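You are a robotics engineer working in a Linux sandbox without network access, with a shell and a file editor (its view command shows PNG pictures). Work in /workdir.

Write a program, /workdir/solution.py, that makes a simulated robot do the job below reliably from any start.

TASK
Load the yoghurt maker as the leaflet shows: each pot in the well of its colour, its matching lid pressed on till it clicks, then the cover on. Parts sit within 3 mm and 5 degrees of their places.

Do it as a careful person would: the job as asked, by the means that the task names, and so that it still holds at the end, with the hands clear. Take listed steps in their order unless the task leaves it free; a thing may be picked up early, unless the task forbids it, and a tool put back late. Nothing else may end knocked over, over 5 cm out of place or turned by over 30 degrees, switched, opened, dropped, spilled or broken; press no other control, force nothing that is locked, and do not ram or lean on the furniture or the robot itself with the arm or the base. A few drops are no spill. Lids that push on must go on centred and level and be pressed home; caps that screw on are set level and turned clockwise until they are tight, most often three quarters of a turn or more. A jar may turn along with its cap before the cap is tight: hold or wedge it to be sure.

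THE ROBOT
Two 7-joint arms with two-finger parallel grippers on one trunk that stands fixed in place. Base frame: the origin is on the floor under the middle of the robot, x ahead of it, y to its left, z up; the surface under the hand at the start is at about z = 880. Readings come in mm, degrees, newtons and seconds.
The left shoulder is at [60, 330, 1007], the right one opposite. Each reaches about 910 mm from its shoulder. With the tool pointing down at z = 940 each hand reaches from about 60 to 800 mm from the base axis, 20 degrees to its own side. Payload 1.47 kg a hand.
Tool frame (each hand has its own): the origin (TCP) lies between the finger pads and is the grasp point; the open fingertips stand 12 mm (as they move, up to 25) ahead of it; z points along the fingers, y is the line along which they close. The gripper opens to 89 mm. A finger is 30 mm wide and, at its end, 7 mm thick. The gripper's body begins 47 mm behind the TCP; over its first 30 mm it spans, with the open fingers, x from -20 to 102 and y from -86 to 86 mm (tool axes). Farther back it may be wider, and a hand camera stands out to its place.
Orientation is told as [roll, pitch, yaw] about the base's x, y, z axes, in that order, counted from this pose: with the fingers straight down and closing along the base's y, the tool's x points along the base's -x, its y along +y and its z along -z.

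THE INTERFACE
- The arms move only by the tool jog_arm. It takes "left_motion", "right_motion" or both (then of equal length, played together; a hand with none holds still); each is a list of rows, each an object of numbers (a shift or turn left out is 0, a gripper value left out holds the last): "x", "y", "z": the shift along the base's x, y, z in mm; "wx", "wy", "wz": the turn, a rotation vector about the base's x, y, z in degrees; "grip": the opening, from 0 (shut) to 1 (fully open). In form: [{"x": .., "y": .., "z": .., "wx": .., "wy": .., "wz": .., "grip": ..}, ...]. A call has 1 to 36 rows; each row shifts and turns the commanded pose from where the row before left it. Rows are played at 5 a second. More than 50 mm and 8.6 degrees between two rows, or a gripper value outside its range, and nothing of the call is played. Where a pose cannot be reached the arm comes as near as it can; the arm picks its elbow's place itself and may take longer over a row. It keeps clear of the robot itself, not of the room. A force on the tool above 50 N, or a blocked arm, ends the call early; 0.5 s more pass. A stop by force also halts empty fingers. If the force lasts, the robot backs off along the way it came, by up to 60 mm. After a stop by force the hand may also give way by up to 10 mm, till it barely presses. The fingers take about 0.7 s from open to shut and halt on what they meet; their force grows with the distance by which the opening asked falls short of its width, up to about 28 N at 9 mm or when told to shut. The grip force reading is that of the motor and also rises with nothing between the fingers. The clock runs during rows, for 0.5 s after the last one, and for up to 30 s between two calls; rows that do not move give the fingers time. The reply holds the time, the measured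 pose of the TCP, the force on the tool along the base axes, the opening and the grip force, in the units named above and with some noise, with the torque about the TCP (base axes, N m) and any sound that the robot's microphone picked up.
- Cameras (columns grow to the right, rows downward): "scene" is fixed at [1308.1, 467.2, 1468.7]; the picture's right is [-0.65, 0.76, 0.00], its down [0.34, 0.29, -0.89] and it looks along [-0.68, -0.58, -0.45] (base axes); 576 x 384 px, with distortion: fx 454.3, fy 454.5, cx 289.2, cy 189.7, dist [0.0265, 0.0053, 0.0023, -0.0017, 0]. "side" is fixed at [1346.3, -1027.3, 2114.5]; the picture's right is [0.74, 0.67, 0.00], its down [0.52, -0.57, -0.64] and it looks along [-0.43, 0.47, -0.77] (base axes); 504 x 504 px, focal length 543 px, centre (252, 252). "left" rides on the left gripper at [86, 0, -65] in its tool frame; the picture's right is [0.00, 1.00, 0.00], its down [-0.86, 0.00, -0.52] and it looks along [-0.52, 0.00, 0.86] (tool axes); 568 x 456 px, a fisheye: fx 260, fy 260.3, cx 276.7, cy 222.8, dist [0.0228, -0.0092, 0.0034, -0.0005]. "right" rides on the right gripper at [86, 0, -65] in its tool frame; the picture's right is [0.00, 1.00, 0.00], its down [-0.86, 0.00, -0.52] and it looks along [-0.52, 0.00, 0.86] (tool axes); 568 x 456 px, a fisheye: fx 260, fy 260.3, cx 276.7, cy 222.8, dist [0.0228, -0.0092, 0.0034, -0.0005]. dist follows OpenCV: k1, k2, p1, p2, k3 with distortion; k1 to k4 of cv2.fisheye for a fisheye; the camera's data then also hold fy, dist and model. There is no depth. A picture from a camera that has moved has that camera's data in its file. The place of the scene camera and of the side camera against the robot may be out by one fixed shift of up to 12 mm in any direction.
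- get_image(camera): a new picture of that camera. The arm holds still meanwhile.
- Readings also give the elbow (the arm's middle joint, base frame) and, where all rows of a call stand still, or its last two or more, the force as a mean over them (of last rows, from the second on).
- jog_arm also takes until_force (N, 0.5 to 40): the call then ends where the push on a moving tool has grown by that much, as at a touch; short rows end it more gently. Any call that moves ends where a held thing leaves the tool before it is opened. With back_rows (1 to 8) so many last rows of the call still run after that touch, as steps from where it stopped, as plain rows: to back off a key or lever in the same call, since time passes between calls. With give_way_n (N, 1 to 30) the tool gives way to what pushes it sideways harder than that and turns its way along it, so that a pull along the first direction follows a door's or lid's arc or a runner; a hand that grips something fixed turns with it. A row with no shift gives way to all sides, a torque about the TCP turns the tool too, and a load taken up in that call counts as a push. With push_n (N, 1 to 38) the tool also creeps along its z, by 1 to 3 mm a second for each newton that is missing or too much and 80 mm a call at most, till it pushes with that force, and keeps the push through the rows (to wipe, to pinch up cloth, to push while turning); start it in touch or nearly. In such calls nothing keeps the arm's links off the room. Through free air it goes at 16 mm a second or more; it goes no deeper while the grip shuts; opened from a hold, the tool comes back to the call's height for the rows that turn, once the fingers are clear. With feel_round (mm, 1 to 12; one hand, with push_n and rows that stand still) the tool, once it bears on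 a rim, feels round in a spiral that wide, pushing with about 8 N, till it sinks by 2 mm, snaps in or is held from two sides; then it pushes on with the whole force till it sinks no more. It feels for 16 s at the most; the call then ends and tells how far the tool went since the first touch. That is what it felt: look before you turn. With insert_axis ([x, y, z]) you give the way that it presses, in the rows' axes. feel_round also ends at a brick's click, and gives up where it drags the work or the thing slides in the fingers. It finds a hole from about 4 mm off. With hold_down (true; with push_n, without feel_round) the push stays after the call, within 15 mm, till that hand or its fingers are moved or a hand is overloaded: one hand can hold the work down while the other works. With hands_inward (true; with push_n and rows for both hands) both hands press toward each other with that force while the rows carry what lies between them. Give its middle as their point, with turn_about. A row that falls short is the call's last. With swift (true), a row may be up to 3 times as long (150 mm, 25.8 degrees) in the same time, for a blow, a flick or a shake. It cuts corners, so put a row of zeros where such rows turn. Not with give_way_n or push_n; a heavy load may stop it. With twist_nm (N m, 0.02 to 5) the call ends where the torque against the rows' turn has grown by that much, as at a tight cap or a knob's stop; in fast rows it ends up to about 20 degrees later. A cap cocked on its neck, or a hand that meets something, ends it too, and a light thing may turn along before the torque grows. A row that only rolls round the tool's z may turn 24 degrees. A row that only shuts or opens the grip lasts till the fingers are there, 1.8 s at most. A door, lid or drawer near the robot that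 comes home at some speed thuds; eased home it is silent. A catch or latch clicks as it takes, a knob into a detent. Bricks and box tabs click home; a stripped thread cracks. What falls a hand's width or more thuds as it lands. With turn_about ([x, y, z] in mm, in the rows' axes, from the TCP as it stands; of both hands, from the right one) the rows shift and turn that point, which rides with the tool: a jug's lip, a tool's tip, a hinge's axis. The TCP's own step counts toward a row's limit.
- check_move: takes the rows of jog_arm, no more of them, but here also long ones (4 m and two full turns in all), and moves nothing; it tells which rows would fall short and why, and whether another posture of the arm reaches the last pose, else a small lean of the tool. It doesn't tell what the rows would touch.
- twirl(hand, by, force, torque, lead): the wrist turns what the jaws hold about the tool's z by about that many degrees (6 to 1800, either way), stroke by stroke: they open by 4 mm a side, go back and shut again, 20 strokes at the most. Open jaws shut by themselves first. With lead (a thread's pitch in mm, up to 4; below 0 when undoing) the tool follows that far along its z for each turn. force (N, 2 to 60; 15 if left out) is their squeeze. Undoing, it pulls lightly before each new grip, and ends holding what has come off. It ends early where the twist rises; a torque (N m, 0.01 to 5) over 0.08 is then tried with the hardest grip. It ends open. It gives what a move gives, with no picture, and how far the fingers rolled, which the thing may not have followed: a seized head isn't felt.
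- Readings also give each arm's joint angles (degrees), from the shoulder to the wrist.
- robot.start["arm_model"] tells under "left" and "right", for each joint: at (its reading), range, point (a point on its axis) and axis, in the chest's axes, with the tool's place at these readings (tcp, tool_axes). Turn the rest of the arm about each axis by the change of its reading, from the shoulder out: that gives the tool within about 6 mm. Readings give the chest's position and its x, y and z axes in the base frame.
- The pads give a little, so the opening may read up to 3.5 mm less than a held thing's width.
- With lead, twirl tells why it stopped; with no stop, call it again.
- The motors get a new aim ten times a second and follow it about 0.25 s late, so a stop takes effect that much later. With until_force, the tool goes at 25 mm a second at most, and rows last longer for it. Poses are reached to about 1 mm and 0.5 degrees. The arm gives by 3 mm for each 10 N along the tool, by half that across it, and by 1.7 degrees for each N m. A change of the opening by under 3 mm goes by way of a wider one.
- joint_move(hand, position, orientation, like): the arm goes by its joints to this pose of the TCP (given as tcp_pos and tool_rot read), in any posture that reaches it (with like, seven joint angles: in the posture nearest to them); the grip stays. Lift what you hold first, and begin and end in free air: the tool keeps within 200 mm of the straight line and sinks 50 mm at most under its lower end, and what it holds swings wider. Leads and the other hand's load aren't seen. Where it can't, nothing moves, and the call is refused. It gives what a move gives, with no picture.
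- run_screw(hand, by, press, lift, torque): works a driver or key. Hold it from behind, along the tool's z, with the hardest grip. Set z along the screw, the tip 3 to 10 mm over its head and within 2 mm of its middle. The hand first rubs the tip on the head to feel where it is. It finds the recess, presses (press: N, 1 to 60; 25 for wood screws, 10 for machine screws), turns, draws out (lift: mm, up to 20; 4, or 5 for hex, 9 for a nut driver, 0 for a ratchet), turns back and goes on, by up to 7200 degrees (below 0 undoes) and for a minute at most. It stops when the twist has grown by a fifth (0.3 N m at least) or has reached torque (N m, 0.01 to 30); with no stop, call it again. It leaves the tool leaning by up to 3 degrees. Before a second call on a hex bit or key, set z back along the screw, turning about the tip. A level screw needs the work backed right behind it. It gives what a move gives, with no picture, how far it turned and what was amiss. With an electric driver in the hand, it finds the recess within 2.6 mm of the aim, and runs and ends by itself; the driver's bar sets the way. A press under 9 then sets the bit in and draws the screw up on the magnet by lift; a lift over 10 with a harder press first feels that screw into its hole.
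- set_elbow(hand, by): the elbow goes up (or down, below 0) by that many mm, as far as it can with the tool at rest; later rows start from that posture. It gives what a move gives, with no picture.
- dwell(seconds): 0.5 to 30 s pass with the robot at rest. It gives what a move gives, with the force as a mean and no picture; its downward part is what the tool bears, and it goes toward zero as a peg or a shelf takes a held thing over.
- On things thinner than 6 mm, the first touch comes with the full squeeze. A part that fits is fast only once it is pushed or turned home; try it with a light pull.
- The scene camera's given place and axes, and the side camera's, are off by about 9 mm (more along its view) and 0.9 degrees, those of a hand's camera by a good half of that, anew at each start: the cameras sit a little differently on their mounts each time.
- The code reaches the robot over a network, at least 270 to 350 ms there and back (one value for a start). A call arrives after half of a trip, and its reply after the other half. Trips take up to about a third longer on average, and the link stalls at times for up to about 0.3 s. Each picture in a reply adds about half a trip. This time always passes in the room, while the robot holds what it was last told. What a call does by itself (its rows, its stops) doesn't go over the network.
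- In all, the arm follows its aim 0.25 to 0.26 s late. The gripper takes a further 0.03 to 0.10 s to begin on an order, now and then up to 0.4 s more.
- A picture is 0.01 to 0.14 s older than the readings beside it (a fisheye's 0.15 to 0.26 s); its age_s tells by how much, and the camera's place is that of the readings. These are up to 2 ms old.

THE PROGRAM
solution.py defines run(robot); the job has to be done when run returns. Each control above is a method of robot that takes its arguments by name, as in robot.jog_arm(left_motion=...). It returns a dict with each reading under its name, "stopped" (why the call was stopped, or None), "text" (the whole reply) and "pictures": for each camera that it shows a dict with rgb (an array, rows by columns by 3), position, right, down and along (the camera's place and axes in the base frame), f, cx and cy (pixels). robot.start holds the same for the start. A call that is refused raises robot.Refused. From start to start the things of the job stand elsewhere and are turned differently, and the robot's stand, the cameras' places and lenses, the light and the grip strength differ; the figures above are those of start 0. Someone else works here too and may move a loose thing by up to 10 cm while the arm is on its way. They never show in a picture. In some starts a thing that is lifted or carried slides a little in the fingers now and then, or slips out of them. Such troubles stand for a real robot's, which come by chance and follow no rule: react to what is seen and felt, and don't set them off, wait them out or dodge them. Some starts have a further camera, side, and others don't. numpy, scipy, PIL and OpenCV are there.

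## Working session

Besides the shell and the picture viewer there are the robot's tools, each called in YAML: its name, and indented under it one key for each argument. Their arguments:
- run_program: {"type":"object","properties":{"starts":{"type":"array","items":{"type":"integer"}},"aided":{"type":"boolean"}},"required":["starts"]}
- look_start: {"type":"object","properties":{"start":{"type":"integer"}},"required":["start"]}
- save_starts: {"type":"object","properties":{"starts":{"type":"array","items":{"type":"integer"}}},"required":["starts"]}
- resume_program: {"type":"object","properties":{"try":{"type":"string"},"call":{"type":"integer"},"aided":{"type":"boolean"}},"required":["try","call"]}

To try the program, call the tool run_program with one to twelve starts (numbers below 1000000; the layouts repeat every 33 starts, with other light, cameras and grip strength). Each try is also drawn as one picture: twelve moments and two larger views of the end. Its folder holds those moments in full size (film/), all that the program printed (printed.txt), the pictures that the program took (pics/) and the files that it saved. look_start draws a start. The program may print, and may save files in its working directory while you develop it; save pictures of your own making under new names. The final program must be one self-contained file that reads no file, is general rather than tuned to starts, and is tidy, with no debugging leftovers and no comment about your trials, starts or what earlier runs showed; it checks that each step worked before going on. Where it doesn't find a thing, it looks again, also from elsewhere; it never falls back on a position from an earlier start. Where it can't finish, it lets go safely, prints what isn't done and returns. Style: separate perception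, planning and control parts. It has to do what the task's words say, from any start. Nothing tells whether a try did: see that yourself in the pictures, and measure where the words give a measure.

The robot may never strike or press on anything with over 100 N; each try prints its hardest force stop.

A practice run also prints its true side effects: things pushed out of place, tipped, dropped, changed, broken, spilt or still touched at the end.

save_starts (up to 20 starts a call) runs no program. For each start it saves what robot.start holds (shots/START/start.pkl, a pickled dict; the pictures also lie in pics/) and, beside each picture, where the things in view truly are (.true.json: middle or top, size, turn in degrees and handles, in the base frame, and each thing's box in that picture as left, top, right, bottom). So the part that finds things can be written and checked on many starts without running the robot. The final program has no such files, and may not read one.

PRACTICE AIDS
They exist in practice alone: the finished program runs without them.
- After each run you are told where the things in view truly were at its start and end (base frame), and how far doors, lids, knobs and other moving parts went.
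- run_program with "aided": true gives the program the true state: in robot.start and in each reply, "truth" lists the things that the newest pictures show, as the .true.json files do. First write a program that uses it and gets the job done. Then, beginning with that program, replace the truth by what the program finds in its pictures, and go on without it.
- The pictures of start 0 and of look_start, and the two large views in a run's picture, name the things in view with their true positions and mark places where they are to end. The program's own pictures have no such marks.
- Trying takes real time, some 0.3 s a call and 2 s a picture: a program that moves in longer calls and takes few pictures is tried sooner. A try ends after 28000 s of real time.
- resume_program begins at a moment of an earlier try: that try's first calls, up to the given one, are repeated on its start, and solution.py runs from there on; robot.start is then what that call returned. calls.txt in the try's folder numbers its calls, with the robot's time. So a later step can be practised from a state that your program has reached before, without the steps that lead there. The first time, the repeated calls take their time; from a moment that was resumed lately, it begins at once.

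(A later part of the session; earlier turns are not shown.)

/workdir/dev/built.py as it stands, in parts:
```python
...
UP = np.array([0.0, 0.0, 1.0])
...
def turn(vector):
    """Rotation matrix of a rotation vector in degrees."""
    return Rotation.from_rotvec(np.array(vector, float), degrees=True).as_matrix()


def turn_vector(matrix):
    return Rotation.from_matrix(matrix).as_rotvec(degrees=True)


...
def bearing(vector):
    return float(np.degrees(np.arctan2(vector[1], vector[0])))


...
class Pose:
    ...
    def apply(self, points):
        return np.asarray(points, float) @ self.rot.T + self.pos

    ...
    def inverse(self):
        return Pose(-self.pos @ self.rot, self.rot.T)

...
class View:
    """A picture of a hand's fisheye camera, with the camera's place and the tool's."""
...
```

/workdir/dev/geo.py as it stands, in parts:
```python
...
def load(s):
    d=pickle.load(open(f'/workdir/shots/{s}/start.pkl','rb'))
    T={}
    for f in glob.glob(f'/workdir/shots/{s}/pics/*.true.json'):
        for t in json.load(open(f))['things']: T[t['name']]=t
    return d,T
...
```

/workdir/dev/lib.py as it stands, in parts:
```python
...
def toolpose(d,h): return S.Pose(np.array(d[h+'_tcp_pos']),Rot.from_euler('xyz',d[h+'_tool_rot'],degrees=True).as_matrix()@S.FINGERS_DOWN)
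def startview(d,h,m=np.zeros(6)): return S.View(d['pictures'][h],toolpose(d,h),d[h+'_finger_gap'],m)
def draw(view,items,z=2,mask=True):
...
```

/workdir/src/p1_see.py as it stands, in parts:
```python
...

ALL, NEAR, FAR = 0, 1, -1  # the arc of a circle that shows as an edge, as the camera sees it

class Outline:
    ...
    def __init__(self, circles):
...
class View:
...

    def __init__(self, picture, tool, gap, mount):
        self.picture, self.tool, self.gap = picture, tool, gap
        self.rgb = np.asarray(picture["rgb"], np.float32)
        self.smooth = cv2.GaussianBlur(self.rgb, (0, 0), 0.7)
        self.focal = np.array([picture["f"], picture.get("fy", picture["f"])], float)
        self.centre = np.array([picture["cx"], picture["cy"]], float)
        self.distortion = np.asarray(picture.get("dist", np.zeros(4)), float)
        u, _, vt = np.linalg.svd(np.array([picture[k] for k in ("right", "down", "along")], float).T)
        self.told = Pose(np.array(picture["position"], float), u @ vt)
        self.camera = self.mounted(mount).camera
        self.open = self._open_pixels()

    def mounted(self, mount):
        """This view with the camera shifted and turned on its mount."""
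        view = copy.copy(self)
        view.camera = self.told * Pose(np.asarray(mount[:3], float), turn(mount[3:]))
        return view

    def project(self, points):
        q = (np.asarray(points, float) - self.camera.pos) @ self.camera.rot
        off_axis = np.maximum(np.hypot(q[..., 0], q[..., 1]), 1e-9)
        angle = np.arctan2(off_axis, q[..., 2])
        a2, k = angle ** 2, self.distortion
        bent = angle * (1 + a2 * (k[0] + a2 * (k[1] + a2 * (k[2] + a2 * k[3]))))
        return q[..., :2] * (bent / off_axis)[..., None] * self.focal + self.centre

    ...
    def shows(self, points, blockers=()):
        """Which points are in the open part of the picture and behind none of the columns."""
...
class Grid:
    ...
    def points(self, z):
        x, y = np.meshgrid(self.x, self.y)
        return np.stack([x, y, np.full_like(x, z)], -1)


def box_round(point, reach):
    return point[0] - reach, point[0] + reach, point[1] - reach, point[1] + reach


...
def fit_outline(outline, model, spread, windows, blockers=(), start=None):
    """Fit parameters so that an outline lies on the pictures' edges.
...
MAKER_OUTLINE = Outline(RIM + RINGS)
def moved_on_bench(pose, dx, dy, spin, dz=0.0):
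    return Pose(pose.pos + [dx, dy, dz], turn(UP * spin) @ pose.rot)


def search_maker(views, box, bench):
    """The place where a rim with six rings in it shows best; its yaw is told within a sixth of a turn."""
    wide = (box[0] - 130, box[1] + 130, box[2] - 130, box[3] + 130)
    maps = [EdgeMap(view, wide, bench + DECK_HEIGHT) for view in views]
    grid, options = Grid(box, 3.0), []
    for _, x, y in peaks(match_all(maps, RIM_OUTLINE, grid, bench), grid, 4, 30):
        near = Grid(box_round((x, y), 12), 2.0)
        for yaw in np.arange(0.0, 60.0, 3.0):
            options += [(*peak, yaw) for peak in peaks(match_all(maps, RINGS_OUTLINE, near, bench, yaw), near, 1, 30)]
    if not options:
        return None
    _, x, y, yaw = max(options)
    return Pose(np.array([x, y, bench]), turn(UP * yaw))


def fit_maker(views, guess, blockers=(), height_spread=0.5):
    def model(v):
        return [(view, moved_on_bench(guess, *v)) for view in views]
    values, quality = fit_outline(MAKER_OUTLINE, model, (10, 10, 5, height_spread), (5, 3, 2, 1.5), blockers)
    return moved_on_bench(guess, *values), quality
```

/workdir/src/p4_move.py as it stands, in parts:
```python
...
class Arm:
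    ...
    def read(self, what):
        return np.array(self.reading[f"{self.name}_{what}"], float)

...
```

run_program:
  starts: [1,3,10,12,19,27]

```text
start 1: the program ran to its end; ended at 65 s after 34 calls; force stops 0; side effects: none; picture: runs/007_start1/film.png
truly, at the start (base frame, mm): yoghurt maker middle [611.0, -237.0, 905.0], turned -90.0 degrees; plain yoghurt pot middle [617.0, 31.0, 925.0], turned -157.0 degrees; strawberry yoghurt pot middle [610.0, 125.0, 925.0], turned -65.0 degrees; lemon yoghurt pot middle [697.0, 211.0, 925.0], turned -110.0 degrees; pistachio yoghurt pot middle [599.0, 235.0, 925.0], turned 103.0 degrees; blueberry yoghurt pot middle [697.0, -47.0, 925.0], turned -83.0 degrees; chocolate yoghurt pot middle [697.0, 125.0, 925.0], turned -101.0 degrees; yoghurt maker cover middle [592.0, -483.0, 927.0], turned -89.0 degrees; white pot lid middle [330.0, 208.0, 888.0], turned -50.0 degrees; red pot lid middle [436.0, -172.0, 888.0], turned -166.0 degrees; yellow pot lid middle [610.0, -47.0, 897.0], turned 90.0 degrees; green pot lid middle [518.0, 80.0, 897.0], turned -97.0 degrees; blue pot lid middle [435.0, 206.0, 888.0], turned 90.0 degrees; brown pot lid middle [375.0, -61.0, 888.0], turned -46.0 degrees; vent key middle [608.0, 605.0, 982.0], slid to -0.0 (shut 0.0, open 2.0); pump handle middle [660.0, 650.0, 1052.0], slid to -0.0 (shut 0.0, open 40.0)
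truly, at the end (base frame, mm): yoghurt maker middle [611.0, -237.0, 905.0], turned -90.0 degrees; plain yoghurt pot middle [617.0, 31.0, 925.0], turned -157.0 degrees; strawberry yoghurt pot middle [610.0, 125.0, 925.0], turned -65.0 degrees; lemon yoghurt pot middle [697.0, 211.0, 925.0], turned -110.0 degrees; pistachio yoghurt pot middle [599.0, 235.0, 925.0], turned 103.0 degrees; blueberry yoghurt pot middle [697.0, -47.0, 925.0], turned -83.0 degrees; chocolate yoghurt pot middle [697.0, 125.0, 925.0], turned -101.0 degrees; yoghurt maker cover middle [592.0, -483.0, 927.0], turned -89.0 degrees; white pot lid middle [330.0, 208.0, 888.0], turned -50.0 degrees; red pot lid middle [436.0, -172.0, 888.0], turned -166.0 degrees; yellow pot lid middle [610.0, -47.0, 897.0], turned 90.0 degrees; green pot lid middle [518.0, 80.0, 897.0], turned -97.0 degrees; blue pot lid middle [435.0, 206.0, 888.0], turned 90.0 degrees; brown pot lid middle [375.0, -61.0, 888.0], turned -46.0 degrees; yoghurt pot board middle [610.0, 82.0, 884.0], turned -90.0 degrees; second upper bench drawer from the left middle [413.0, 17.0, 754.0], slid to 0.0 (shut 0.0, open 405.0)
truly, parts that move: vent key slides from 0 (shut) to 2 (open) mm: -0 at the start, -0 to -0 on the way, -0 at the end; pump handle slides from 0 (shut) to 40 (open) mm: -0 at the start, -0 to -0 on the way, -0 at the end; lever turns from 0 (shut) to 85 (open) degrees: 0.1 at the start, 0.1 to 0.1 on the way, 0.1 at the end; switch turns from -7 (shut) to 7 (open) degrees: -7 at the start, -7 to -7 on the way, -7 at the end; second upper bench drawer from the left slides from 0 (shut) to 405 (open) mm: 0 at the start, 0 to 0 on the way, 0 at the end
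survey l 10.4 [ 2.6  1.6 -1.7] off [ 86.2   0.1 -65. ] J [33.0, -30.0, -19.0, 115.0, -10.0, 94.0, -145.0] el [-21.0, 403.0, 1285.0] None False
survey r 13.7 [0.  0.5 0.5] off [ 86.8   0.8 -65.3] J [38.0, -35.0, -32.0, 113.0, -18.0, 97.0, -135.0] el [-28.0, -429.0, 1274.0] None False
survey r 16.8 [ 1.6 -0.4 -0.8] off [ 86.5   0.1 -65.4] J [58.0, -19.0, -21.0, 107.0, -7.0, 91.0, -148.0] el [50.0, -381.0, 1298.0] None False
survey r 19.4 [-0.4 -0.1 -1.2] off [ 86.9   0.4 -66. ] J [49.0, 19.0, -28.0, 66.0, 9.0, 97.0, -160.0] el [170.0, -243.0, 1269.0] None False
maker [ 615.7 -231.2  880. ] 0.73 4.2
calib r 26.6 [-0.1  4.4  1.8] off [ 86.6   0.8 -65.7] J [42.0, 15.0, -37.0, 86.0, 9.0, 82.0, -166.0] el [170.0, -275.0, 1279.0] None False
calib r 31.1 [-0.5 -0.2 -0.4] off [ 87.1  -0.3 -65.4] J [40.0, 9.0, -48.0, 92.0, 27.0, 83.0, -92.0] el [146.0, -310.0, 1290.0] None False
calib r 34.0 [-0.6 -0.2 -1. ] off [ 86.1   0.4 -65.5] J [49.0, 36.0, -46.0, 57.0, 6.0, 103.0, -72.0] el [222.0, -205.0, 1225.0] None False
calib r 38.5 [ 0.6  0.3 -0.2] off [ 86.2  -0.5 -65.5] J [62.0, 24.0, -66.0, 85.0, 22.0, 85.0, 6.0] el [164.0, -232.0, 1266.0] None False
still r 40.3 [ 0.7  0.5 -0.2] off [ 86.2  -0.2 -65.6] J [62.0, 24.0, -66.0, 85.0, 22.0, 85.0, 6.0] el [164.0, -232.0, 1266.0] None False
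still r 42.1 [ 0.7  0.5 -0.2] off [ 86.2  -0.2 -65.6] J [62.0, 24.0, -66.0, 85.0, 22.0, 85.0, 6.0] el [164.0, -232.0, 1266.0] None False
still r 43.9 [ 0.7  0.5 -0.2] off [ 86.2  -0.2 -65.6] J [62.0, 24.0, -66.0, 85.0, 22.0, 85.0, 6.0] el [164.0, -232.0, 1266.0] None False
survey l 51.9 [ 0.9  2.1 -0.3] off [ 85.9  -0.3 -64.3] J [35.0, 5.0, -25.0, 83.0, 2.0, 93.0, -157.0] el [129.0, 305.0, 1293.0] None False
survey l 54.6 [ 0.5  1.8 -3. ] off [ 86.    0.5 -64.7] J [40.0, 19.0, -16.0, 65.0, 5.0, 96.0, -158.0] el [177.0, 251.0, 1267.0] None False
survey l 57.2 [ 0.6  2.3 -2.8] off [ 86.    0.6 -64.7] J [50.0, 21.0, -6.0, 69.0, 2.0, 91.0, -162.0] el [159.0, 220.0, 1261.0] None False
survey l 60.9 [ 0.9  0.7 -1.3] off [ 85.7  -0.1 -64.9] J [57.0, 22.0, -17.0, 68.0, 6.0, 91.0, -84.0] el [156.0, 206.0, 1263.0] None False
survey l 64.3 [ 2.4  1.1 -1.3] off [ 85.9  -0.1 -64.7] J [55.0, -10.0, -13.0, 99.0, -2.0, 90.0, -154.0] el [70.0, 338.0, 1304.0] None False

start 3: the program ran to its end; ended at 55 s after 33 calls; force stops 0; side effects: none; picture: runs/007_start3/film.png
truly, at the start (base frame, mm): yoghurt maker middle [655.0, -330.0, 905.0], turned -90.0 degrees; plain yoghurt pot middle [747.0, -61.0, 925.0], turned -92.0 degrees; strawberry yoghurt pot middle [579.0, 142.0, 925.0], turned -152.0 degrees; lemon yoghurt pot middle [747.0, 111.0, 925.0], turned -110.0 degrees; pistachio yoghurt pot middle [662.0, 132.0, 925.0], turned -11.0 degrees; blueberry yoghurt pot middle [747.0, -147.0, 925.0], turned -83.0 degrees; chocolate yoghurt pot middle [644.0, 36.0, 925.0], turned -170.0 degrees; yoghurt maker cover middle [658.0, -593.0, 927.0], turned -7.0 degrees; white pot lid middle [421.0, 132.0, 888.0], turned -172.0 degrees; red pot lid middle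 [636.0, -161.0, 897.0], turned 162.0 degrees; yellow pot lid middle [572.0, -71.0, 897.0], turned 77.0 degrees; green pot lid middle [540.0, 21.0, 897.0], turned 66.0 degrees; blue pot lid middle [459.0, -267.0, 888.0], turned 101.0 degrees; brown pot lid middle [422.0, -101.0, 888.0], turned -92.0 degrees; vent key middle [658.0, 505.0, 982.0], slid to -0.0 (shut 0.0, open 2.0); pump handle middle [710.0, 550.0, 1052.0], slid to -0.0 (shut 0.0, open 40.0)
truly, at the end (base frame, mm): yoghurt maker middle [655.0, -330.0, 905.0], turned -90.0 degrees; plain yoghurt pot middle [747.0, -61.0, 925.0], turned -92.0 degrees; strawberry yoghurt pot middle [579.0, 142.0, 925.0], turned -152.0 degrees; lemon yoghurt pot middle [747.0, 111.0, 925.0], turned -110.0 degrees; pistachio yoghurt pot middle [662.0, 132.0, 925.0], turned -11.0 degrees; blueberry yoghurt pot middle [747.0, -147.0, 925.0], turned -83.0 degrees; chocolate yoghurt pot middle [644.0, 36.0, 925.0], turned -170.0 degrees; yoghurt maker cover middle [658.0, -593.0, 927.0], turned -7.0 degrees; white pot lid middle [421.0, 132.0, 888.0], turned -172.0 degrees; red pot lid middle [636.0, -161.0, 897.0], turned 162.0 degrees; yellow pot lid middle [572.0, -71.0, 897.0], turned 77.0 degrees; green pot lid middle [540.0, 21.0, 897.0], turned 66.0 degrees; blue pot lid middle [459.0, -267.0, 888.0], turned 101.0 degrees; brown pot lid middle [422.0, -101.0, 888.0], turned -92.0 degrees; yoghurt pot board middle [660.0, -18.0, 884.0], turned -90.0 degrees; lever middle [712.0, 270.0, 1069.0], turned to 0.1 degrees (shut 0.0, open 85.0)
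truly, parts that move: vent key slides from 0 (shut) to 2 (open) mm: -0 at the start, -0 to -0 on the way, -0 at the end; pump handle slides from 0 (shut) to 40 (open) mm: -0 at the start, -0 to -0 on the way, -0 at the end; lever turns from 0 (shut) to 85 (open) degrees: 0.1 at the start, 0.1 to 0.1 on the way, 0.1 at the end; second upper bench drawer from the left slides from 0 (shut) to 405 (open) mm: 0 at the start, 0 to 0 on the way, 0 at the end
survey l 2.1 [3.5 0.  0.3] off [ 85.5   0.2 -65.4] J [-61.0, -42.0, 39.0, 113.0, 26.0, 102.0, 175.0] el [6.0, 169.0, 1251.0] None False
survey r 4.8 [ 1.   0.2 -1.5] off [ 86.9   0.5 -66. ] J [52.0, -41.0, -39.0, 113.0, -25.0, 100.0, -127.0] el [-14.0, -478.0, 1251.0] None False
survey r 7.7 [ 0.5 -0.7 -0.7] off [ 86.3   0.3 -66. ] J [77.0, -23.0, -34.0, 106.0, -12.0, 93.0, -143.0] el [72.0, -407.0, 1295.0] None False
survey r 10.2 [ 0.3 -1.4 -0.2] off [ 86.5   0.6 -65.9] J [60.0, 22.0, -46.0, 65.0, 17.0, 98.0, -165.0] el [165.0, -222.0, 1265.0] None False
maker [ 659.9 -334.2  880.5] 0.53 6.6
calib r 20.1 [-1.1  0.1 -1.6] off [ 86.4   0.5 -66. ] J [48.0, 20.0, -59.0, 86.0, 18.0, 83.0, -172.0] el [178.0, -267.0, 1272.0] None False
calib r 24.4 [ 0.5 -1.1 -0.8] off [ 87.3  -0.3 -65.3] J [48.0, 18.0, -76.0, 90.0, 38.0, 88.0, -99.0] el [169.0, -287.0, 1281.0] None False
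calib r 27.2 [ 0.9 -1.5  0.4] off [ 86.4  -0.5 -66.3] J [46.0, 45.0, -70.0, 56.0, 23.0, 106.0, -80.0] el [248.0, -204.0, 1204.0] None False
calib r 31.5 [ 0.8 -0.9  0.6] off [ 85.9  -0.9 -65.9] J [58.0, 43.0, -90.0, 83.0, 44.0, 95.0, -7.0] el [211.0, -189.0, 1220.0] None False
still r 33.2 [ 0.9 -1.   0.5] off [ 85.8  -0.8 -66.1] J [58.0, 43.0, -90.0, 83.0, 44.0, 95.0, -8.0] el [214.0, -190.0, 1218.0] None False
still r 35.0 [ 0.9 -1.   0.5] off [ 85.8  -0.8 -66.1] J [58.0, 43.0, -90.0, 83.0, 44.0, 95.0, -8.0] el [214.0, -190.0, 1218.0] None False
still r 36.8 [ 0.9 -1.   0.5] off [ 85.8  -0.8 -66.1] J [58.0, 43.0, -90.0, 83.0, 44.0, 95.0, -8.0] el [214.0, -190.0, 1218.0] None False
survey l 44.6 [-0.9 -0.1  0.8] off [ 85.6   0.2 -64.7] J [-104.0, -42.0, 76.0, 80.0, 43.0, 107.0, 175.0] el [155.0, 162.0, 1231.0] None False
survey l 47.4 [-1.1  0.  -0.8] off [ 85.9   0.2 -65.3] J [-108.0, -54.0, 74.0, 60.0, 63.0, 119.0, 175.0] el [181.0, 128.0, 1188.0] None False
survey l 49.9 [-1.4  0.2 -1.5] off [ 85.8   0.5 -64.8] J [-89.0, -58.0, 75.0, 64.0, 65.0, 115.0, 170.0] el [106.0, 85.0, 1171.0] None False
survey l 51.6 [0. 0. 0.] off [ 86.1  -0.4 -64.6] J [-97.0, -73.0, 52.0, 63.0, 91.0, 131.0, 175.0] el [135.0, 64.0, 1123.0] None True
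survey l 54.0 [-0.9 -0.8 -0.1] off [ 85.2  -0.2 -64.9] J [-90.0, -78.0, 39.0, 91.0, 70.0, 140.0, 149.0] el [90.0, 53.0, 1110.0] None False

start 10: the program ran to its end; ended at 54 s after 33 calls; force stops 0; side effects: none; picture: runs/007_start10/film.png
truly, at the start (base frame, mm): yoghurt maker middle [660.0, -174.0, 905.0], turned -89.0 degrees; plain yoghurt pot middle [741.0, 134.0, 925.0], turned -112.0 degrees; strawberry yoghurt pot middle [426.0, 17.0, 916.0], turned -162.0 degrees; lemon yoghurt pot middle [747.0, 261.0, 925.0], turned -110.0 degrees; pistachio yoghurt pot middle [660.0, 261.0, 925.0], turned -74.0 degrees; blueberry yoghurt pot middle [740.0, 25.0, 925.0], turned -54.0 degrees; chocolate yoghurt pot middle [646.0, 181.0, 925.0], turned -93.0 degrees; yoghurt maker cover middle [653.0, -424.0, 927.0], turned -83.0 degrees; white pot lid middle [543.0, 291.0, 896.0], turned -164.0 degrees; red pot lid middle [573.0, 3.0, 897.0], turned 90.0 degrees; yellow pot lid middle [660.0, 3.0, 897.0], turned 90.0 degrees; green pot lid middle [573.0, 175.0, 897.0], turned 90.0 degrees; blue pot lid middle [660.0, 89.0, 897.0], turned 90.0 degrees; brown pot lid middle [427.0, 120.0, 888.0], turned 106.0 degrees; yoghurt pot board middle [660.0, 132.0, 884.0], turned -90.0 degrees
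truly, at the end (base frame, mm): yoghurt maker middle [660.0, -174.0, 905.0], turned -89.0 degrees; plain yoghurt pot middle [741.0, 134.0, 925.0], turned -112.0 degrees; strawberry yoghurt pot middle [426.0, 17.0, 916.0], turned -162.0 degrees; lemon yoghurt pot middle [747.0, 261.0, 925.0], turned -110.0 degrees; pistachio yoghurt pot middle [660.0, 261.0, 925.0], turned -74.0 degrees; blueberry yoghurt pot middle [740.0, 25.0, 925.0], turned -54.0 degrees; chocolate yoghurt pot middle [646.0, 181.0, 925.0], turned -93.0 degrees; yoghurt maker cover middle [653.0, -424.0, 927.0], turned -83.0 degrees; white pot lid middle [543.0, 291.0, 896.0], turned -164.0 degrees; red pot lid middle [573.0, 3.0, 897.0], turned 90.0 degrees; yellow pot lid middle [660.0, 3.0, 897.0], turned 90.0 degrees; green pot lid middle [573.0, 175.0, 897.0], turned 90.0 degrees; blue pot lid middle [660.0, 89.0, 897.0], turned 90.0 degrees; brown pot lid middle [427.0, 120.0, 888.0], turned 106.0 degrees; yoghurt pot board middle [660.0, 132.0, 884.0], turned -90.0 degrees
truly, parts that move: lever turns from 0 (shut) to 85 (open) degrees: 0.1 at the start, 0.1 to 0.1 on the way, 0.1 at the end; switch turns from -7 (shut) to 7 (open) degrees: -7 at the start, -7 to -7 on the way, -7 at the end
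survey l 1.7 [0.1 0.4 0. ] off [ 87.2  -0.8 -64.9] J [52.0, -35.0, -30.0, 114.0, -17.0, 97.0, -136.0] el [-3.0, 451.0, 1271.0] None False
survey r 4.7 [-0.6 -1.2  0. ] off [ 86.6   0.1 -65.8] J [45.0, -38.0, -36.0, 113.0, -22.0, 99.0, -130.0] el [-20.0, -455.0, 1262.0] None False
survey r 7.6 [-0.6  0.7  1.3] off [ 85.7  -0.5 -65.6] J [66.0, -20.0, -26.0, 106.0, -9.0, 92.0, -146.0] el [55.0, -392.0, 1297.0] None False
survey r 10.2 [-0.1 -0.2  0. ] off [ 86.1  -0.4 -66.1] J [56.0, 21.0, -39.0, 65.0, 13.0, 98.0, -163.0] el [168.0, -232.0, 1266.0] None False
maker [ 670.9 -178.3  880.1] 0.53 4.6
calib r 17.2 [-0.9 -1.  -0.2] off [ 85.9   0.  -66.1] J [49.0, 15.0, -41.0, 86.0, 10.0, 82.0, -167.0] el [161.0, -265.0, 1280.0] None False
calib r 21.5 [-0.1 -0.3 -0.5] off [ 87.1   0.6 -65.4] J [49.0, 10.0, -56.0, 92.0, 29.0, 83.0, -93.0] el [144.0, -298.0, 1289.0] None False
calib r 24.3 [ 0.8 -0.1 -0.3] off [ 85.9   0.5 -66. ] J [56.0, 38.0, -53.0, 57.0, 10.0, 103.0, -74.0] el [214.0, -185.0, 1219.0] None False
calib r 28.7 [ 0.7  0.8 -0.6] off [ 86.7   0.5 -65.9] J [70.0, 30.0, -76.0, 85.0, 29.0, 88.0, 1.0] el [161.0, -198.0, 1255.0] None False
still r 30.5 [ 0.8  0.8 -0.6] off [ 86.6   0.5 -65.9] J [70.0, 30.0, -76.0, 85.0, 29.0, 88.0, 1.0] el [161.0, -198.0, 1255.0] None False
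still r 32.2 [ 0.8  0.8 -0.6] off [ 86.6   0.5 -65.9] J [70.0, 30.0, -76.0, 85.0, 29.0, 88.0, 1.0] el [161.0, -198.0, 1255.0] None False
still r 33.9 [ 0.8  0.8 -0.6] off [ 86.6   0.5 -65.9] J [70.0, 30.0, -76.0, 85.0, 29.0, 88.0, 1.0] el [161.0, -198.0, 1255.0] None False
survey l 41.7 [ 0.6 -0.7  0.6] off [ 86.7  -0.3 -64.6] J [55.0, 7.0, -48.0, 82.0, 5.0, 93.0, -159.0] el [132.0, 294.0, 1294.0] None False
survey l 44.3 [-0.5 -0.6 -0.4] off [ 86.8  -0.4 -65. ] J [57.0, 23.0, -41.0, 63.0, 15.0, 99.0, -163.0] el [171.0, 223.0, 1261.0] None False
survey l 46.5 [-1.2 -0.4 -0.4] off [ 86.3  -0.3 -64.9] J [66.0, 24.0, -37.0, 68.0, 14.0, 92.0, -168.0] el [155.0, 201.0, 1259.0] None False
survey l 50.1 [-0.3 -0.2  0.2] off [ 87.    0.3 -64.7] J [72.0, 27.0, -48.0, 67.0, 20.0, 94.0, -91.0] el [147.0, 184.0, 1249.0] None False
survey l 53.8 [-0.2 -1.4  0.1] off [ 86.3  -0.7 -64.9] J [89.0, -14.0, -41.0, 99.0, -9.0, 91.0, -147.0] el [94.0, 362.0, 1301.0] None False

start 12: the program ran to its end; ended at 57 s after 33 calls; force stops 0; side effects: none; picture: runs/007_start12/film.png
truly, at the start (base frame, mm): yoghurt maker middle [605.0, -180.0, 905.0], turned -90.0 degrees; plain yoghurt pot middle [697.0, 89.0, 925.0], turned -92.0 degrees; strawberry yoghurt pot middle [459.0, 5.0, 921.0], turned -172.0 degrees; lemon yoghurt pot middle [615.0, 175.0, 925.0], turned -100.0 degrees; pistachio yoghurt pot middle [683.0, 282.0, 925.0], turned 34.0 degrees; blueberry yoghurt pot middle [697.0, 3.0, 925.0], turned -83.0 degrees; chocolate yoghurt pot middle [697.0, 175.0, 925.0], turned -101.0 degrees; yoghurt maker cover middle [566.0, -429.0, 927.0], turned -87.0 degrees; white pot lid middle [523.0, 261.0, 897.0], turned 90.0 degrees; red pot lid middle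 [412.0, 144.0, 888.0], turned -41.0 degrees; yellow pot lid middle [610.0, 3.0, 897.0], turned 90.0 degrees; green pot lid middle [528.0, 186.0, 897.0], turned -85.0 degrees; blue pot lid middle [610.0, 89.0, 897.0], turned 90.0 degrees; brown pot lid middle [523.0, 89.0, 897.0], turned 90.0 degrees; yoghurt pot board middle [610.0, 132.0, 884.0], turned -90.0 degrees; lever middle [662.0, 420.0, 1069.0], turned to 0.1 degrees (shut 0.0, open 85.0)
truly, at the end (base frame, mm): yoghurt maker middle [605.0, -180.0, 905.0], turned -90.0 degrees; plain yoghurt pot middle [697.0, 89.0, 925.0], turned -92.0 degrees; strawberry yoghurt pot middle [459.0, 5.0, 921.0], turned -172.0 degrees; lemon yoghurt pot middle [615.0, 175.0, 925.0], turned -100.0 degrees; pistachio yoghurt pot middle [683.0, 282.0, 925.0], turned 34.0 degrees; blueberry yoghurt pot middle [697.0, 3.0, 925.0], turned -83.0 degrees; chocolate yoghurt pot middle [697.0, 175.0, 925.0], turned -101.0 degrees; yoghurt maker cover middle [566.0, -429.0, 927.0], turned -87.0 degrees; white pot lid middle [523.0, 261.0, 897.0], turned 90.0 degrees; red pot lid middle [412.0, 144.0, 888.0], turned -41.0 degrees; yellow pot lid middle [610.0, 3.0, 897.0], turned 90.0 degrees; green pot lid middle [528.0, 186.0, 897.0], turned -85.0 degrees; blue pot lid middle [610.0, 89.0, 897.0], turned 90.0 degrees; brown pot lid middle [523.0, 89.0, 897.0], turned 90.0 degrees; yoghurt pot board middle [610.0, 132.0, 884.0], turned -90.0 degrees
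truly, parts that move: lever turns from 0 (shut) to 85 (open) degrees: 0.1 at the start, 0.1 to 0.1 on the way, 0.1 at the end; switch turns from -7 (shut) to 7 (open) degrees: -7 at the start, -7 to -7 on the way, -7 at the end
survey l 1.7 [ 1.1 -0.1 -0.8] off [ 86.8   0.5 -64.7] J [53.0, -35.0, -30.0, 114.0, -17.0, 97.0, -136.0] el [-1.0, 449.0, 1275.0] None False
survey r 4.8 [0.5 0.5 0.3] off [ 85.8  -0.3 -65.7] J [33.0, -33.0, -30.0, 113.0, -16.0, 96.0, -137.0] el [-27.0, -419.0, 1277.0] None False
survey r 7.8 [ 1.7  1.1 -0.4] off [ 86.5  -0.8 -65.7] J [52.0, -18.0, -16.0, 106.0, -5.0, 91.0, -150.0] el [43.0, -373.0, 1303.0] None False
survey r 10.4 [-0.7  0.2  0.9] off [ 86.2  -0.7 -66.2] J [44.0, 18.0, -22.0, 66.0, 7.0, 97.0, -159.0] el [175.0, -246.0, 1272.0] None False
maker [ 606.6 -178.9  881.5] 0.59 7.7
calib r 20.5 [ 0.2 -1.5  2. ] off [ 86.3  -0.3 -66.1] J [40.0, 14.0, -29.0, 86.0, 7.0, 82.0, -165.0] el [164.0, -272.0, 1279.0] None False
calib r 24.9 [ 0.5  1.1 -0.6] off [ 86.4   0.1 -66. ] J [38.0, 8.0, -40.0, 92.0, 25.0, 82.0, -91.0] el [145.0, -308.0, 1294.0] None False
calib r 27.7 [ 0.2  1.5 -0.2] off [ 84.7  -0.1 -65.9] J [50.0, 34.0, -37.0, 56.0, 1.0, 103.0, -69.0] el [213.0, -200.0, 1224.0] None False
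calib r 32.0 [1.  2.4 0.4] off [ 85.8   1.  -66. ] J [59.0, 19.0, -53.0, 86.0, 15.0, 83.0, 10.0] el [161.0, -245.0, 1276.0] None False
still r 33.7 [0.6 2.1 0.5] off [ 86.2   0.8 -65.9] J [59.0, 18.0, -53.0, 86.0, 15.0, 83.0, 10.0] el [161.0, -245.0, 1276.0] None False
still r 35.4 [0.6 2.1 0.5] off [ 86.2   0.8 -65.9] J [59.0, 18.0, -53.0, 86.0, 15.0, 83.0, 10.0] el [161.0, -245.0, 1276.0] None False
still r 37.1 [0.6 2.1 0.5] off [ 86.2   0.8 -65.9] J [59.0, 18.0, -53.0, 86.0, 15.0, 83.0, 10.0] el [161.0, -245.0, 1276.0] None False
survey l 44.7 [ 0.9 -0.8 -1.7] off [ 87.    0.6 -64.4] J [55.0, 7.0, -48.0, 83.0, 5.0, 92.0, -159.0] el [132.0, 295.0, 1295.0] None False
survey l 47.4 [-1.4  0.9 -0.6] off [ 86.8   0.1 -64.7] J [58.0, 22.0, -41.0, 64.0, 14.0, 98.0, -163.0] el [171.0, 223.0, 1263.0] None False
survey l 49.7 [-0.5 -1.4 -1.2] off [ 86.8   0.4 -64.9] J [68.0, 24.0, -35.0, 68.0, 14.0, 92.0, -168.0] el [148.0, 197.0, 1258.0] None False
survey l 53.2 [ 0.1  0.3 -0.5] off [ 86.4   0.7 -64.9] J [74.0, 26.0, -46.0, 68.0, 19.0, 93.0, -90.0] el [141.0, 183.0, 1257.0] None False
survey l 56.7 [ 1.1  0.  -0.1] off [ 87.    0.5 -64.5] J [89.0, -14.0, -41.0, 99.0, -9.0, 92.0, -147.0] el [98.0, 363.0, 1302.0] None False

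start 19: the program ran to its end; ended at 56 s after 33 calls; force stops 0; side effects: none; picture: runs/007_start19/film.png
truly, at the start (base frame, mm): yoghurt maker middle [605.0, -280.0, 905.0], turned -90.0 degrees; plain yoghurt pot middle [697.0, -11.0, 925.0], turned -92.0 degrees; strawberry yoghurt pot middle [604.0, 169.0, 925.0], turned -23.0 degrees; lemon yoghurt pot middle [697.0, 161.0, 925.0], turned -110.0 degrees; pistachio yoghurt pot middle [397.0, 83.0, 916.0], turned -35.0 degrees; blueberry yoghurt pot middle [685.0, -86.0, 925.0], turned 5.0 degrees; chocolate yoghurt pot middle [697.0, 75.0, 925.0], turned -101.0 degrees; yoghurt maker cover middle [602.0, -543.0, 927.0], turned -104.0 degrees; white pot lid middle [499.0, 188.0, 897.0], turned -44.0 degrees; red pot lid middle [496.0, -115.0, 897.0], turned 63.0 degrees; yellow pot lid middle [390.0, -4.0, 888.0], turned 178.0 degrees; green pot lid middle [521.0, 100.0, 897.0], turned -85.0 degrees; blue pot lid middle [588.0, -124.0, 897.0], turned -86.0 degrees; brown pot lid middle [594.0, -20.0, 897.0], turned 159.0 degrees; lever middle [662.0, 320.0, 1069.0], turned to 0.1 degrees (shut 0.0, open 85.0); yoghurt pot board middle [610.0, 32.0, 884.0], turned -90.0 degrees
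truly, at the end (base frame, mm): yoghurt maker middle [605.0, -280.0, 905.0], turned -90.0 degrees; plain yoghurt pot middle [697.0, -11.0, 925.0], turned -92.0 degrees; strawberry yoghurt pot middle [604.0, 169.0, 925.0], turned -23.0 degrees; lemon yoghurt pot middle [697.0, 161.0, 925.0], turned -110.0 degrees; pistachio yoghurt pot middle [397.0, 83.0, 916.0], turned -35.0 degrees; blueberry yoghurt pot middle [685.0, -86.0, 925.0], turned 5.0 degrees; chocolate yoghurt pot middle [697.0, 75.0, 925.0], turned -101.0 degrees; yoghurt maker cover middle [602.0, -543.0, 927.0], turned -104.0 degrees; white pot lid middle [499.0, 188.0, 897.0], turned -44.0 degrees; red pot lid middle [496.0, -115.0, 897.0], turned 63.0 degrees; yellow pot lid middle [390.0, -4.0, 888.0], turned 178.0 degrees; green pot lid middle [521.0, 100.0, 897.0], turned -85.0 degrees; blue pot lid middle [588.0, -124.0, 897.0], turned -86.0 degrees; brown pot lid middle [594.0, -20.0, 897.0], turned 159.0 degrees; yoghurt pot board middle [610.0, 32.0, 884.0], turned -90.0 degrees; lever middle [662.0, 320.0, 1069.0], turned to 0.1 degrees (shut 0.0, open 85.0)
truly, parts that move: lever turns from 0 (shut) to 85 (open) degrees: 0.1 at the start, 0.1 to 0.1 on the way, 0.1 at the end; switch turns from -7 (shut) to 7 (open) degrees: -7 at the start, -7 to -7 on the way, -7 at the end; second upper bench drawer from the left slides from 0 (shut) to 405 (open) mm: 0 at the start, 0 to 0 on the way, 0 at the end
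survey l 2.1 [ 0.3 -2.1  0.2] off [ 86.   -0.6 -64.9] J [22.0, -29.0, -12.0, 115.0, -5.0, 94.0, -148.0] el [-28.0, 374.0, 1290.0] None False
survey r 4.8 [ 0.3 -1.2 -2.3] off [ 87.    0.3 -65.6] J [53.0, -42.0, -40.0, 113.0, -25.0, 101.0, -126.0] el [-13.0, -481.0, 1253.0] None False
survey r 8.0 [0.  0.5 1.7] off [ 86.4   0.8 -65.3] J [76.0, -22.0, -34.0, 106.0, -12.0, 93.0, -143.0] el [72.0, -405.0, 1293.0] None False
survey r 10.7 [-0.6 -0.9  0.2] off [ 86.4   0.3 -65.5] J [61.0, 22.0, -46.0, 66.0, 16.0, 98.0, -165.0] el [167.0, -224.0, 1263.0] None False
maker [ 601.4 -279.   880.9] 0.66 4.5
calib r 18.1 [-0.8 -0.8  0.7] off [ 86.3   0.6 -65.2] J [51.0, 19.0, -56.0, 86.0, 16.0, 83.0, -171.0] el [171.0, -261.0, 1277.0] None False
calib r 22.5 [ 0.6 -0.1  0.3] off [ 86.4  -0.1 -65.1] J [53.0, 18.0, -74.0, 90.0, 37.0, 88.0, -99.0] el [160.0, -278.0, 1282.0] None False
calib r 25.4 [ 1.   0.3 -0.1] off [ 86.1  -0.2 -65.4] J [51.0, 44.0, -67.0, 55.0, 20.0, 106.0, -79.0] el [239.0, -193.0, 1202.0] None False
calib r 29.8 [0.8 0.7 0.5] off [ 86.1  -0.9 -65.6] J [64.0, 42.0, -90.0, 84.0, 43.0, 94.0, -7.0] el [192.0, -174.0, 1224.0] None False
still r 31.6 [0.8 1.1 0.5] off [ 86.2  -0.4 -65.7] J [64.0, 42.0, -90.0, 84.0, 43.0, 94.0, -7.0] el [192.0, -174.0, 1224.0] None False
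still r 33.4 [0.8 1.1 0.5] off [ 86.2  -0.4 -65.7] J [64.0, 42.0, -90.0, 84.0, 43.0, 94.0, -7.0] el [192.0, -174.0, 1224.0] None False
still r 35.2 [0.8 1.1 0.5] off [ 86.2  -0.4 -65.7] J [64.0, 42.0, -90.0, 84.0, 43.0, 94.0, -7.0] el [192.0, -174.0, 1224.0] None False
survey l 43.3 [-1.2 -0.4  1.7] off [ 86.2   0.1 -64.9] J [25.0, 4.0, -14.0, 83.0, 1.0, 93.0, -156.0] el [133.0, 311.0, 1295.0] None False
survey l 45.9 [-0.2 -1.   0.9] off [ 86.1   0.4 -64.8] J [32.0, 19.0, -4.0, 63.0, 1.0, 98.0, -156.0] el [184.0, 254.0, 1266.0] None False
survey l 48.6 [-0.2  0.3 -0.1] off [ 86.   -0.1 -64.9] J [44.0, 21.0, 6.0, 68.0, -2.0, 91.0, -159.0] el [165.0, 222.0, 1261.0] None False
survey l 52.2 [ 0.2 -0.5  0.6] off [ 85.8  -0.6 -64.8] J [52.0, 21.0, -5.0, 68.0, 2.0, 91.0, -81.0] el [156.0, 211.0, 1263.0] None False
survey l 55.7 [-0.4 -0.4 -0.4] off [ 86.    0.1 -64.5] J [46.0, -10.0, -5.0, 99.0, -1.0, 91.0, -154.0] el [64.0, 333.0, 1305.0] None False

start 27: the program ran to its end; ended at 54 s after 33 calls; force stops 0; side effects: none; picture: runs/007_start27/film.png
truly, at the start (base frame, mm): yoghurt maker middle [636.0, -180.0, 905.0], turned -88.0 degrees; plain yoghurt pot middle [733.0, 84.0, 925.0], turned -170.0 degrees; strawberry yoghurt pot middle [660.0, 175.0, 925.0], turned -65.0 degrees; lemon yoghurt pot middle [745.0, 219.0, 925.0], turned 5.0 degrees; pistachio yoghurt pot middle [653.0, 272.0, 925.0], turned 12.0 degrees; blueberry yoghurt pot middle [747.0, 3.0, 925.0], turned -83.0 degrees; chocolate yoghurt pot middle [433.0, 152.0, 916.0], turned 131.0 degrees; yoghurt maker cover middle [657.0, -444.0, 927.0], turned -88.0 degrees; white pot lid middle [573.0, 261.0, 897.0], turned 90.0 degrees; red pot lid middle [430.0,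 -3.0, 888.0], turned 129.0 degrees; yellow pot lid middle [660.0, 3.0, 897.0], turned 90.0 degrees; green pot lid middle [573.0, 175.0, 897.0], turned 90.0 degrees; blue pot lid middle [660.0, 89.0, 897.0], turned 90.0 degrees; brown pot lid middle [572.0, 30.0, 897.0], turned -93.0 degrees; yoghurt pot board middle [660.0, 132.0, 884.0], turned -90.0 degrees; second upper bench drawer from the left middle [463.0, 67.0, 754.0], slid to 0.0 (shut 0.0, open 405.0)
truly, at the end (base frame, mm): yoghurt maker middle [636.0, -180.0, 905.0], turned -88.0 degrees; plain yoghurt pot middle [733.0, 84.0, 925.0], turned -170.0 degrees; strawberry yoghurt pot middle [660.0, 175.0, 925.0], turned -65.0 degrees; lemon yoghurt pot middle [745.0, 219.0, 925.0], turned 5.0 degrees; pistachio yoghurt pot middle [653.0, 272.0, 925.0], turned 12.0 degrees; blueberry yoghurt pot middle [747.0, 3.0, 925.0], turned -83.0 degrees; chocolate yoghurt pot middle [433.0, 152.0, 916.0], turned 131.0 degrees; yoghurt maker cover middle [657.0, -444.0, 927.0], turned -88.0 degrees; white pot lid middle [573.0, 261.0, 897.0], turned 90.0 degrees; red pot lid middle [430.0, -3.0, 888.0], turned 129.0 degrees; yellow pot lid middle [660.0, 3.0, 897.0], turned 90.0 degrees; green pot lid middle [573.0, 175.0, 897.0], turned 90.0 degrees; blue pot lid middle [660.0, 89.0, 897.0], turned 90.0 degrees; brown pot lid middle [572.0, 30.0, 897.0], turned -93.0 degrees; yoghurt pot board middle [660.0, 132.0, 884.0], turned -90.0 degrees; second upper bench drawer from the left middle [463.0, 67.0, 754.0], slid to 0.0 (shut 0.0, open 405.0)
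truly, parts that move: second upper bench drawer from the left slides from 0 (shut) to 405 (open) mm: 0 at the start, 0 to 0 on the way, 0 at the end; lever turns from 0 (shut) to 85 (open) degrees: 0.1 at the start, 0.1 to 0.1 on the way, 0.1 at the end; third upper bench drawer from the left slides from 0 (shut) to 405 (open) mm: 0 at the start, 0 to 0 on the way, 0 at the end
survey l 1.7 [ 3.2  0.5 -0.8] off [ 86.3   0.  -64.6] J [55.0, -36.0, -32.0, 114.0, -18.0, 97.0, -134.0] el [4.0, 455.0, 1269.0] None False
survey r 4.9 [-2.  -0.7 -0.2] off [ 87.2   0.4 -65.9] J [34.0, -34.0, -31.0, 114.0, -16.0, 96.0, -136.0] el [-30.0, -422.0, 1275.0] None False
survey r 7.8 [-1.3  2.6 -1.4] off [ 86.6  -0.1 -66.1] J [54.0, -19.0, -17.0, 107.0, -5.0, 91.0, -150.0] el [49.0, -376.0, 1301.0] None False
survey r 10.3 [ 1.8  0.3 -0.5] off [ 87.2   0.3 -66. ] J [45.0, 19.0, -23.0, 65.0, 7.0, 98.0, -160.0] el [177.0, -244.0, 1267.0] None False
maker [ 646.3 -190.1  880.6] 0.47 4.4
calib r 17.2 [ 0.8 -0.7 -0.6] off [ 86.8   0.8 -66.2] J [40.0, 14.0, -31.0, 86.0, 8.0, 82.0, -165.0] el [167.0, -277.0, 1281.0] None False
calib r 21.7 [-0.6  0.6  0. ] off [ 87.4  -0.4 -65.7] J [38.0, 8.0, -42.0, 92.0, 26.0, 82.0, -92.0] el [144.0, -311.0, 1292.0] None False
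calib r 24.6 [ 0.5  1.1 -1.4] off [ 85.8  -0.4 -66. ] J [49.0, 34.0, -40.0, 57.0, 3.0, 103.0, -70.0] el [216.0, -202.0, 1226.0] None False
calib r 29.0 [-0.8  1.1 -0.6] off [ 85.7  -0.4 -65.9] J [60.0, 19.0, -56.0, 87.0, 16.0, 83.0, 9.0] el [161.0, -249.0, 1276.0] None False
still r 30.8 [-0.9  1.1 -0.7] off [ 85.9  -0.4 -66. ] J [59.0, 19.0, -56.0, 87.0, 16.0, 83.0, 9.0] el [161.0, -249.0, 1276.0] None False
still r 32.5 [-0.9  1.1 -0.7] off [ 85.9  -0.4 -66. ] J [59.0, 19.0, -56.0, 87.0, 16.0, 83.0, 9.0] el [161.0, -249.0, 1276.0] None False
still r 34.2 [-0.9  1.1 -0.7] off [ 85.9  -0.4 -66. ] J [59.0, 19.0, -56.0, 87.0, 16.0, 83.0, 9.0] el [161.0, -249.0, 1276.0] None False
survey l 42.0 [2.2 0.9 0.1] off [ 85.6   0.1 -65.6] J [58.0, 8.0, -51.0, 82.0, 6.0, 93.0, -160.0] el [134.0, 289.0, 1293.0] None False
survey l 44.5 [ 0.3 -0.2  0.7] off [ 85.9   0.4 -64.6] J [59.0, 24.0, -44.0, 63.0, 16.0, 99.0, -164.0] el [172.0, 217.0, 1261.0] None False
survey l 46.9 [-0.2 -2.   0.2] off [ 86.2   0.8 -64.8] J [68.0, 25.0, -39.0, 67.0, 15.0, 93.0, -168.0] el [152.0, 195.0, 1254.0] None False
survey l 50.4 [-0.5 -0.4 -0.6] off [ 85.5  -0.2 -65. ] J [76.0, 28.0, -52.0, 67.0, 22.0, 94.0, -92.0] el [141.0, 177.0, 1251.0] None False
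survey l 53.9 [ 1.2  0.  -1. ] off [ 85.5   0.6 -65. ] J [94.0, -15.0, -45.0, 99.0, -10.0, 91.0, -146.0] el [101.0, 368.0, 1299.0] None False
```

```bash
cd /workdir; ls runs/007_start3; cat >> dev/lib.py <<'E'
def loadviews(run):
    V=pickle.load(open(f'/workdir/runs/{run}/views.pkl','rb'))
    return V
def mkview(v,m=np.zeros(6)): return S.View(v['picture'],S.Pose(v['pos'],v['rot']),v['gap'],m)
E
python3 - <<'E'
import sys; sys.path.insert(0,'dev')
from lib import *
for s in (1,3,10,12,19,27):
    V=loadviews(f'007_start{s}')
    for arm in ('right','left'):
        D=[];A=[]
        for v in V:
            if v['arm']!=arm: continue
            w=mkview(v); o=w.tool.inverse()*w.told
            D.append(w.told.pos-w.tool.apply([86.3,0,-65.3])); A.append(S.turn_vector(o.rot))
        print(s,arm,np.mean(D,0),np.std(D,0),np.mean(A,0),np.std(A,0))
E
```

```text
calls.txt
film
film.png
pics
printed.txt
solution.py
views.pkl
1 right [-0.12  0.35  0.31] [0.25 0.36 0.17] [-24.4  -24.42  87.59] [0.07 0.03 0.06]
1 left [ 0.4   0.15 -0.56] [0.16 0.27 0.2 ] [-24.38 -24.45  87.61] [0.03 0.05 0.05]
3 right [-0.14  0.77  0.7 ] [0.12 0.21 0.15] [-24.44 -24.37  87.52] [0.09 0.11 0.09]
3 left [ 0.6   0.08 -0.34] [0.27 0.35 0.28] [-24.43 -24.28  87.55] [0.07 0.09 0.05]
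10 right [ 0.37 -0.25  0.6 ] [0.22 0.38 0.17] [-24.43 -24.4   87.5 ] [0.05 0.07 0.05]
10 left [-0.35 -0.55 -0.47] [0.18 0.24 0.14] [-24.41 -24.37  87.49] [0.02 0.05 0.07]
12 right [-0.08 -0.68  0.65] [0.22 0.29 0.21] [-24.43 -24.39  87.54] [0.1  0.06 0.06]
12 left [-0.59  0.35 -0.59] [0.14 0.19 0.18] [-24.46 -24.42  87.59] [0.04 0.05 0.05]
19 right [-0.07  0.43  0.19] [0.13 0.28 0.19] [-24.4  -24.39  87.54] [0.05 0.07 0.04]
19 left [ 0.38 -0.02 -0.5 ] [0.22 0.26 0.15] [-24.45 -24.36  87.57] [0.05 0.07 0.03]
27 right [-0.42  0.44  0.74] [0.17 0.35 0.09] [-24.41 -24.42  87.53] [0.03 0.05 0.05]
27 left [ 0.49  0.36 -0.41] [0.27 0.23 0.32] [-24.41 -24.42  87.49] [0.02 0.05 0.06]
```

```bash
cd /workdir; python3 - <<'E'
import re
p=open('src/p1_see.py').read()
p=p.replace('''    def __init__(self, picture, tool, gap, mount):
        self.picture, self.tool, self.gap = picture, tool, gap
''','''    def __init__(self, picture, gap, mount):
        self.picture, self.gap = picture, gap
''').replace('''        self.camera = self.mounted(mount).camera
''','''        self.tool = self.told * CAMERA_ON_TOOL.inverse()
        self.camera = self.mounted(mount).camera
''').replace('''ALL, NEAR, FAR = 0''','''CAMERA_ON_TOOL = Pose(np.array([86.3, 0.0, -65.3]), turn([0.0, -31.27, 0.0]) @ turn(UP * 90.0))
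ALL, NEAR, FAR = 0''')
p=p.replace('''def search_maker(views, box, bench):
    """The place where a rim with six rings in it shows best; its yaw is told within a sixth of a turn."""''','''def search_maker(views, box, bench, yaws=np.arange(0.0, 60.0, 3.0)):
    """The place where a rim with six rings in it shows best; its yaw is told within a sixth of a turn."""''').replace("for yaw in np.arange(0.0, 60.0, 3.0):","for yaw in yaws:")
p+='''

def calibrate(views, maker, maker_spread):
    """Find how a camera sits on its mount from views of the maker; returns mount, maker and quality."""
    sightings = []
    for view in views:
        guess = search_maker([view], box_round(maker.pos, 30), maker.pos[2], [bearing(maker.rot[:, 0])])
        pose, quality = fit_maker([view], guess or maker, height_spread=6.0)
        if quality > 0.35:
            sightings.append((view, pose, view.shows(pose.apply(MAKER_OUTLINE.points))))
    if len(sightings) < 2:
        return np.zeros(6), maker, 0.0
    spread = np.r_[5.0, 5.0, 5.0, 0.6, 0.6, 0.6, maker_spread]

    def model(v):
        return [(view.mounted(v[:6]), moved_on_bench(maker, *v[6:])) for view, _, _ in sightings]

    def misses(v):
        return np.concatenate([v / spread] + [
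            (moved.project(place.apply(MAKER_OUTLINE.points[seen]))
             - view.project(pose.apply(MAKER_OUTLINE.points[seen]))).ravel() / 4
            for (moved, place), (view, pose, seen) in zip(model(v), sightings)])

    rough = least_squares(misses, np.zeros(10), loss="soft_l1").x
    values, quality = fit_outline(MAKER_OUTLINE, model, spread, (3, 2, 1.5, 1.5), start=rough)
    return values[:6], moved_on_bench(maker, *values[6:]), quality
'''
open('src/p1_see.py','w').write(p)
l=open('dev/lib.py').read()
l=l.replace("S.View(d['pictures'][h],toolpose(d,h),d[h+'_finger_gap'],m)","S.View(d['pictures'][h],d[h+'_finger_gap'],m)").replace("S.View(v['picture'],S.Pose(v['pos'],v['rot']),v['gap'],m)","S.View(v['picture'],v['gap'],m)")
open('dev/lib.py','w').write(l)
E
cat > dev/t_calib.py <<'E'
import sys,time; sys.path.insert(0,'dev')
from lib import *
print(S.turn_vector(S.CAMERA_ON_TOOL.rot))
out={}
for s in (1,3,10,12,19,27):
    V=loadviews(f'007_start{s}'); d,T=load(s); t0=time.time()
    rv=[mkview(v) for v in V if v['arm']=='right' and v['tag']=='survey']
    tm=np.array(T['yoghurt maker']['centre'])
    mk=S.search_maker(rv,S.box_round(tm,60),880.); mk,q=S.fit_maker(rv,mk)
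    cv=[mkview(v) for v in V if v['arm']=='right' and v['tag']=='calib']
    a=np.radians(T['yoghurt maker']['yaw']); tm=tm+3*np.array([-np.sin(a),np.cos(a),0])
    for name,views in (('calib',cv),('all',cv+rv)):
        m,mk2,q=S.calibrate(views,mk,(15,15,3,3))
        print(s,name,m,mk2.pos-[tm[0],tm[1],880],round(S.bearing(mk2.rot[:,0]),2),round(q,2),round(time.time()-t0,1))
    lv=[mkview(v) for v in V if v['arm']=='left' and v['tag']=='survey'][2:]
    ml,_,q=S.calibrate(lv,mk2,(.01,.01,.01,.01)); print('   left',ml,round(q,2))
    ml2,_,q=S.calibrate(lv[1:3],mk2,(.01,.01,.01,.01)); print('   left',ml2,round(q,2))
    out[s]=dict(right=m,left=ml,pos=mk2.pos,rot=mk2.rot)
pickle.dump(out,open('dev/calib007.pkl','wb'))
E
python3 dev/t_calib.py
```

```text
[-24.5  -24.5   87.56]
1 calib [-0.61 -0.81 -1.11 -0.12 -0.68  0.18] [0.21 0.77 1.13] 29.7 0.85 2.6
1 all [-0.77 -0.67 -0.97 -0.09 -0.64  0.2 ] [0.22 0.73 1.16] 29.7 0.83 3.5
   left [ 0.77  6.52 -1.66 -0.09  0.03  0.14] 0.79
   left [ 0.39  6.32 -1.75 -0.12  0.11  0.12] 0.77
3 calib [-1.99  2.82 -0.95  0.21  0.77 -0.32] [2.37 2.07 3.33] 30.18 0.56 3.9
3 all [-1.88  4.49 -0.12  0.26  1.04 -0.67] [1.57 1.57 5.55] 30.64 0.55 5.9
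   left [ 0.1  -0.85 -1.86  0.03  0.25  0.29] 0.77
   left [0. 0. 0. 0. 0. 0.] 0.0
10 calib [-0.46 -4.71 -3.3  -0.33  0.72  0.39] [4.06 0.41 1.37] 29.92 0.55 2.4
10 all [ 2.27 -2.01 -3.    0.01  0.3  -0.11] [2.71 0.41 2.7 ] 30.19 0.54 3.4
   left [2.88 5.75 1.53 0.61 0.36 0.1 ] 0.65
   left [3.91 4.74 0.15 0.52 0.15 0.14] 0.57
12 calib [-5.83  2.37  0.03  0.29  0.55 -0.41] [-1.8   1.53  1.79] 30.62 0.52 1.8
12 all [-2.68  1.24  4.59 -0.03  0.02 -0.35] [ 0.06 -0.19  2.08] 30.11 0.82 2.7
   left [-1.13 -2.43  3.7   0.26 -0.18  0.48] 0.79
   left [ 2.15  1.82  0.21  1.04 -0.65  0.59] 0.67
19 calib [-0.62  3.41  5.29 -0.2  -0.22 -0.21] [-0.02  0.82  0.65] 29.96 0.88 1.7
19 all [-0.88  3.57  5.37 -0.17 -0.15 -0.22] [-0.03  0.82  0.67] 29.99 0.84 2.7
   left [ 5.67  1.48 -0.02  0.71  0.31 -0.2 ] 0.79
   left [ 5.51  1.52 -0.09  0.72  0.35 -0.19] 0.8
27 calib [ 4.14 -1.57 -2.24  0.47  1.07  0.05] [1.81 1.31 2.91] 33.16 0.58 1.8
27 all [ 8.86 -2.12 -1.9   0.29  0.16 -0.03] [1.63 0.41 3.33] 33.19 0.55 2.7
   left [  1.91   4.55 -14.18   0.35   0.51  -0.28] 0.76
   left [  1.64   2.94 -13.84   0.14   0.52  -0.4 ] 0.76
```

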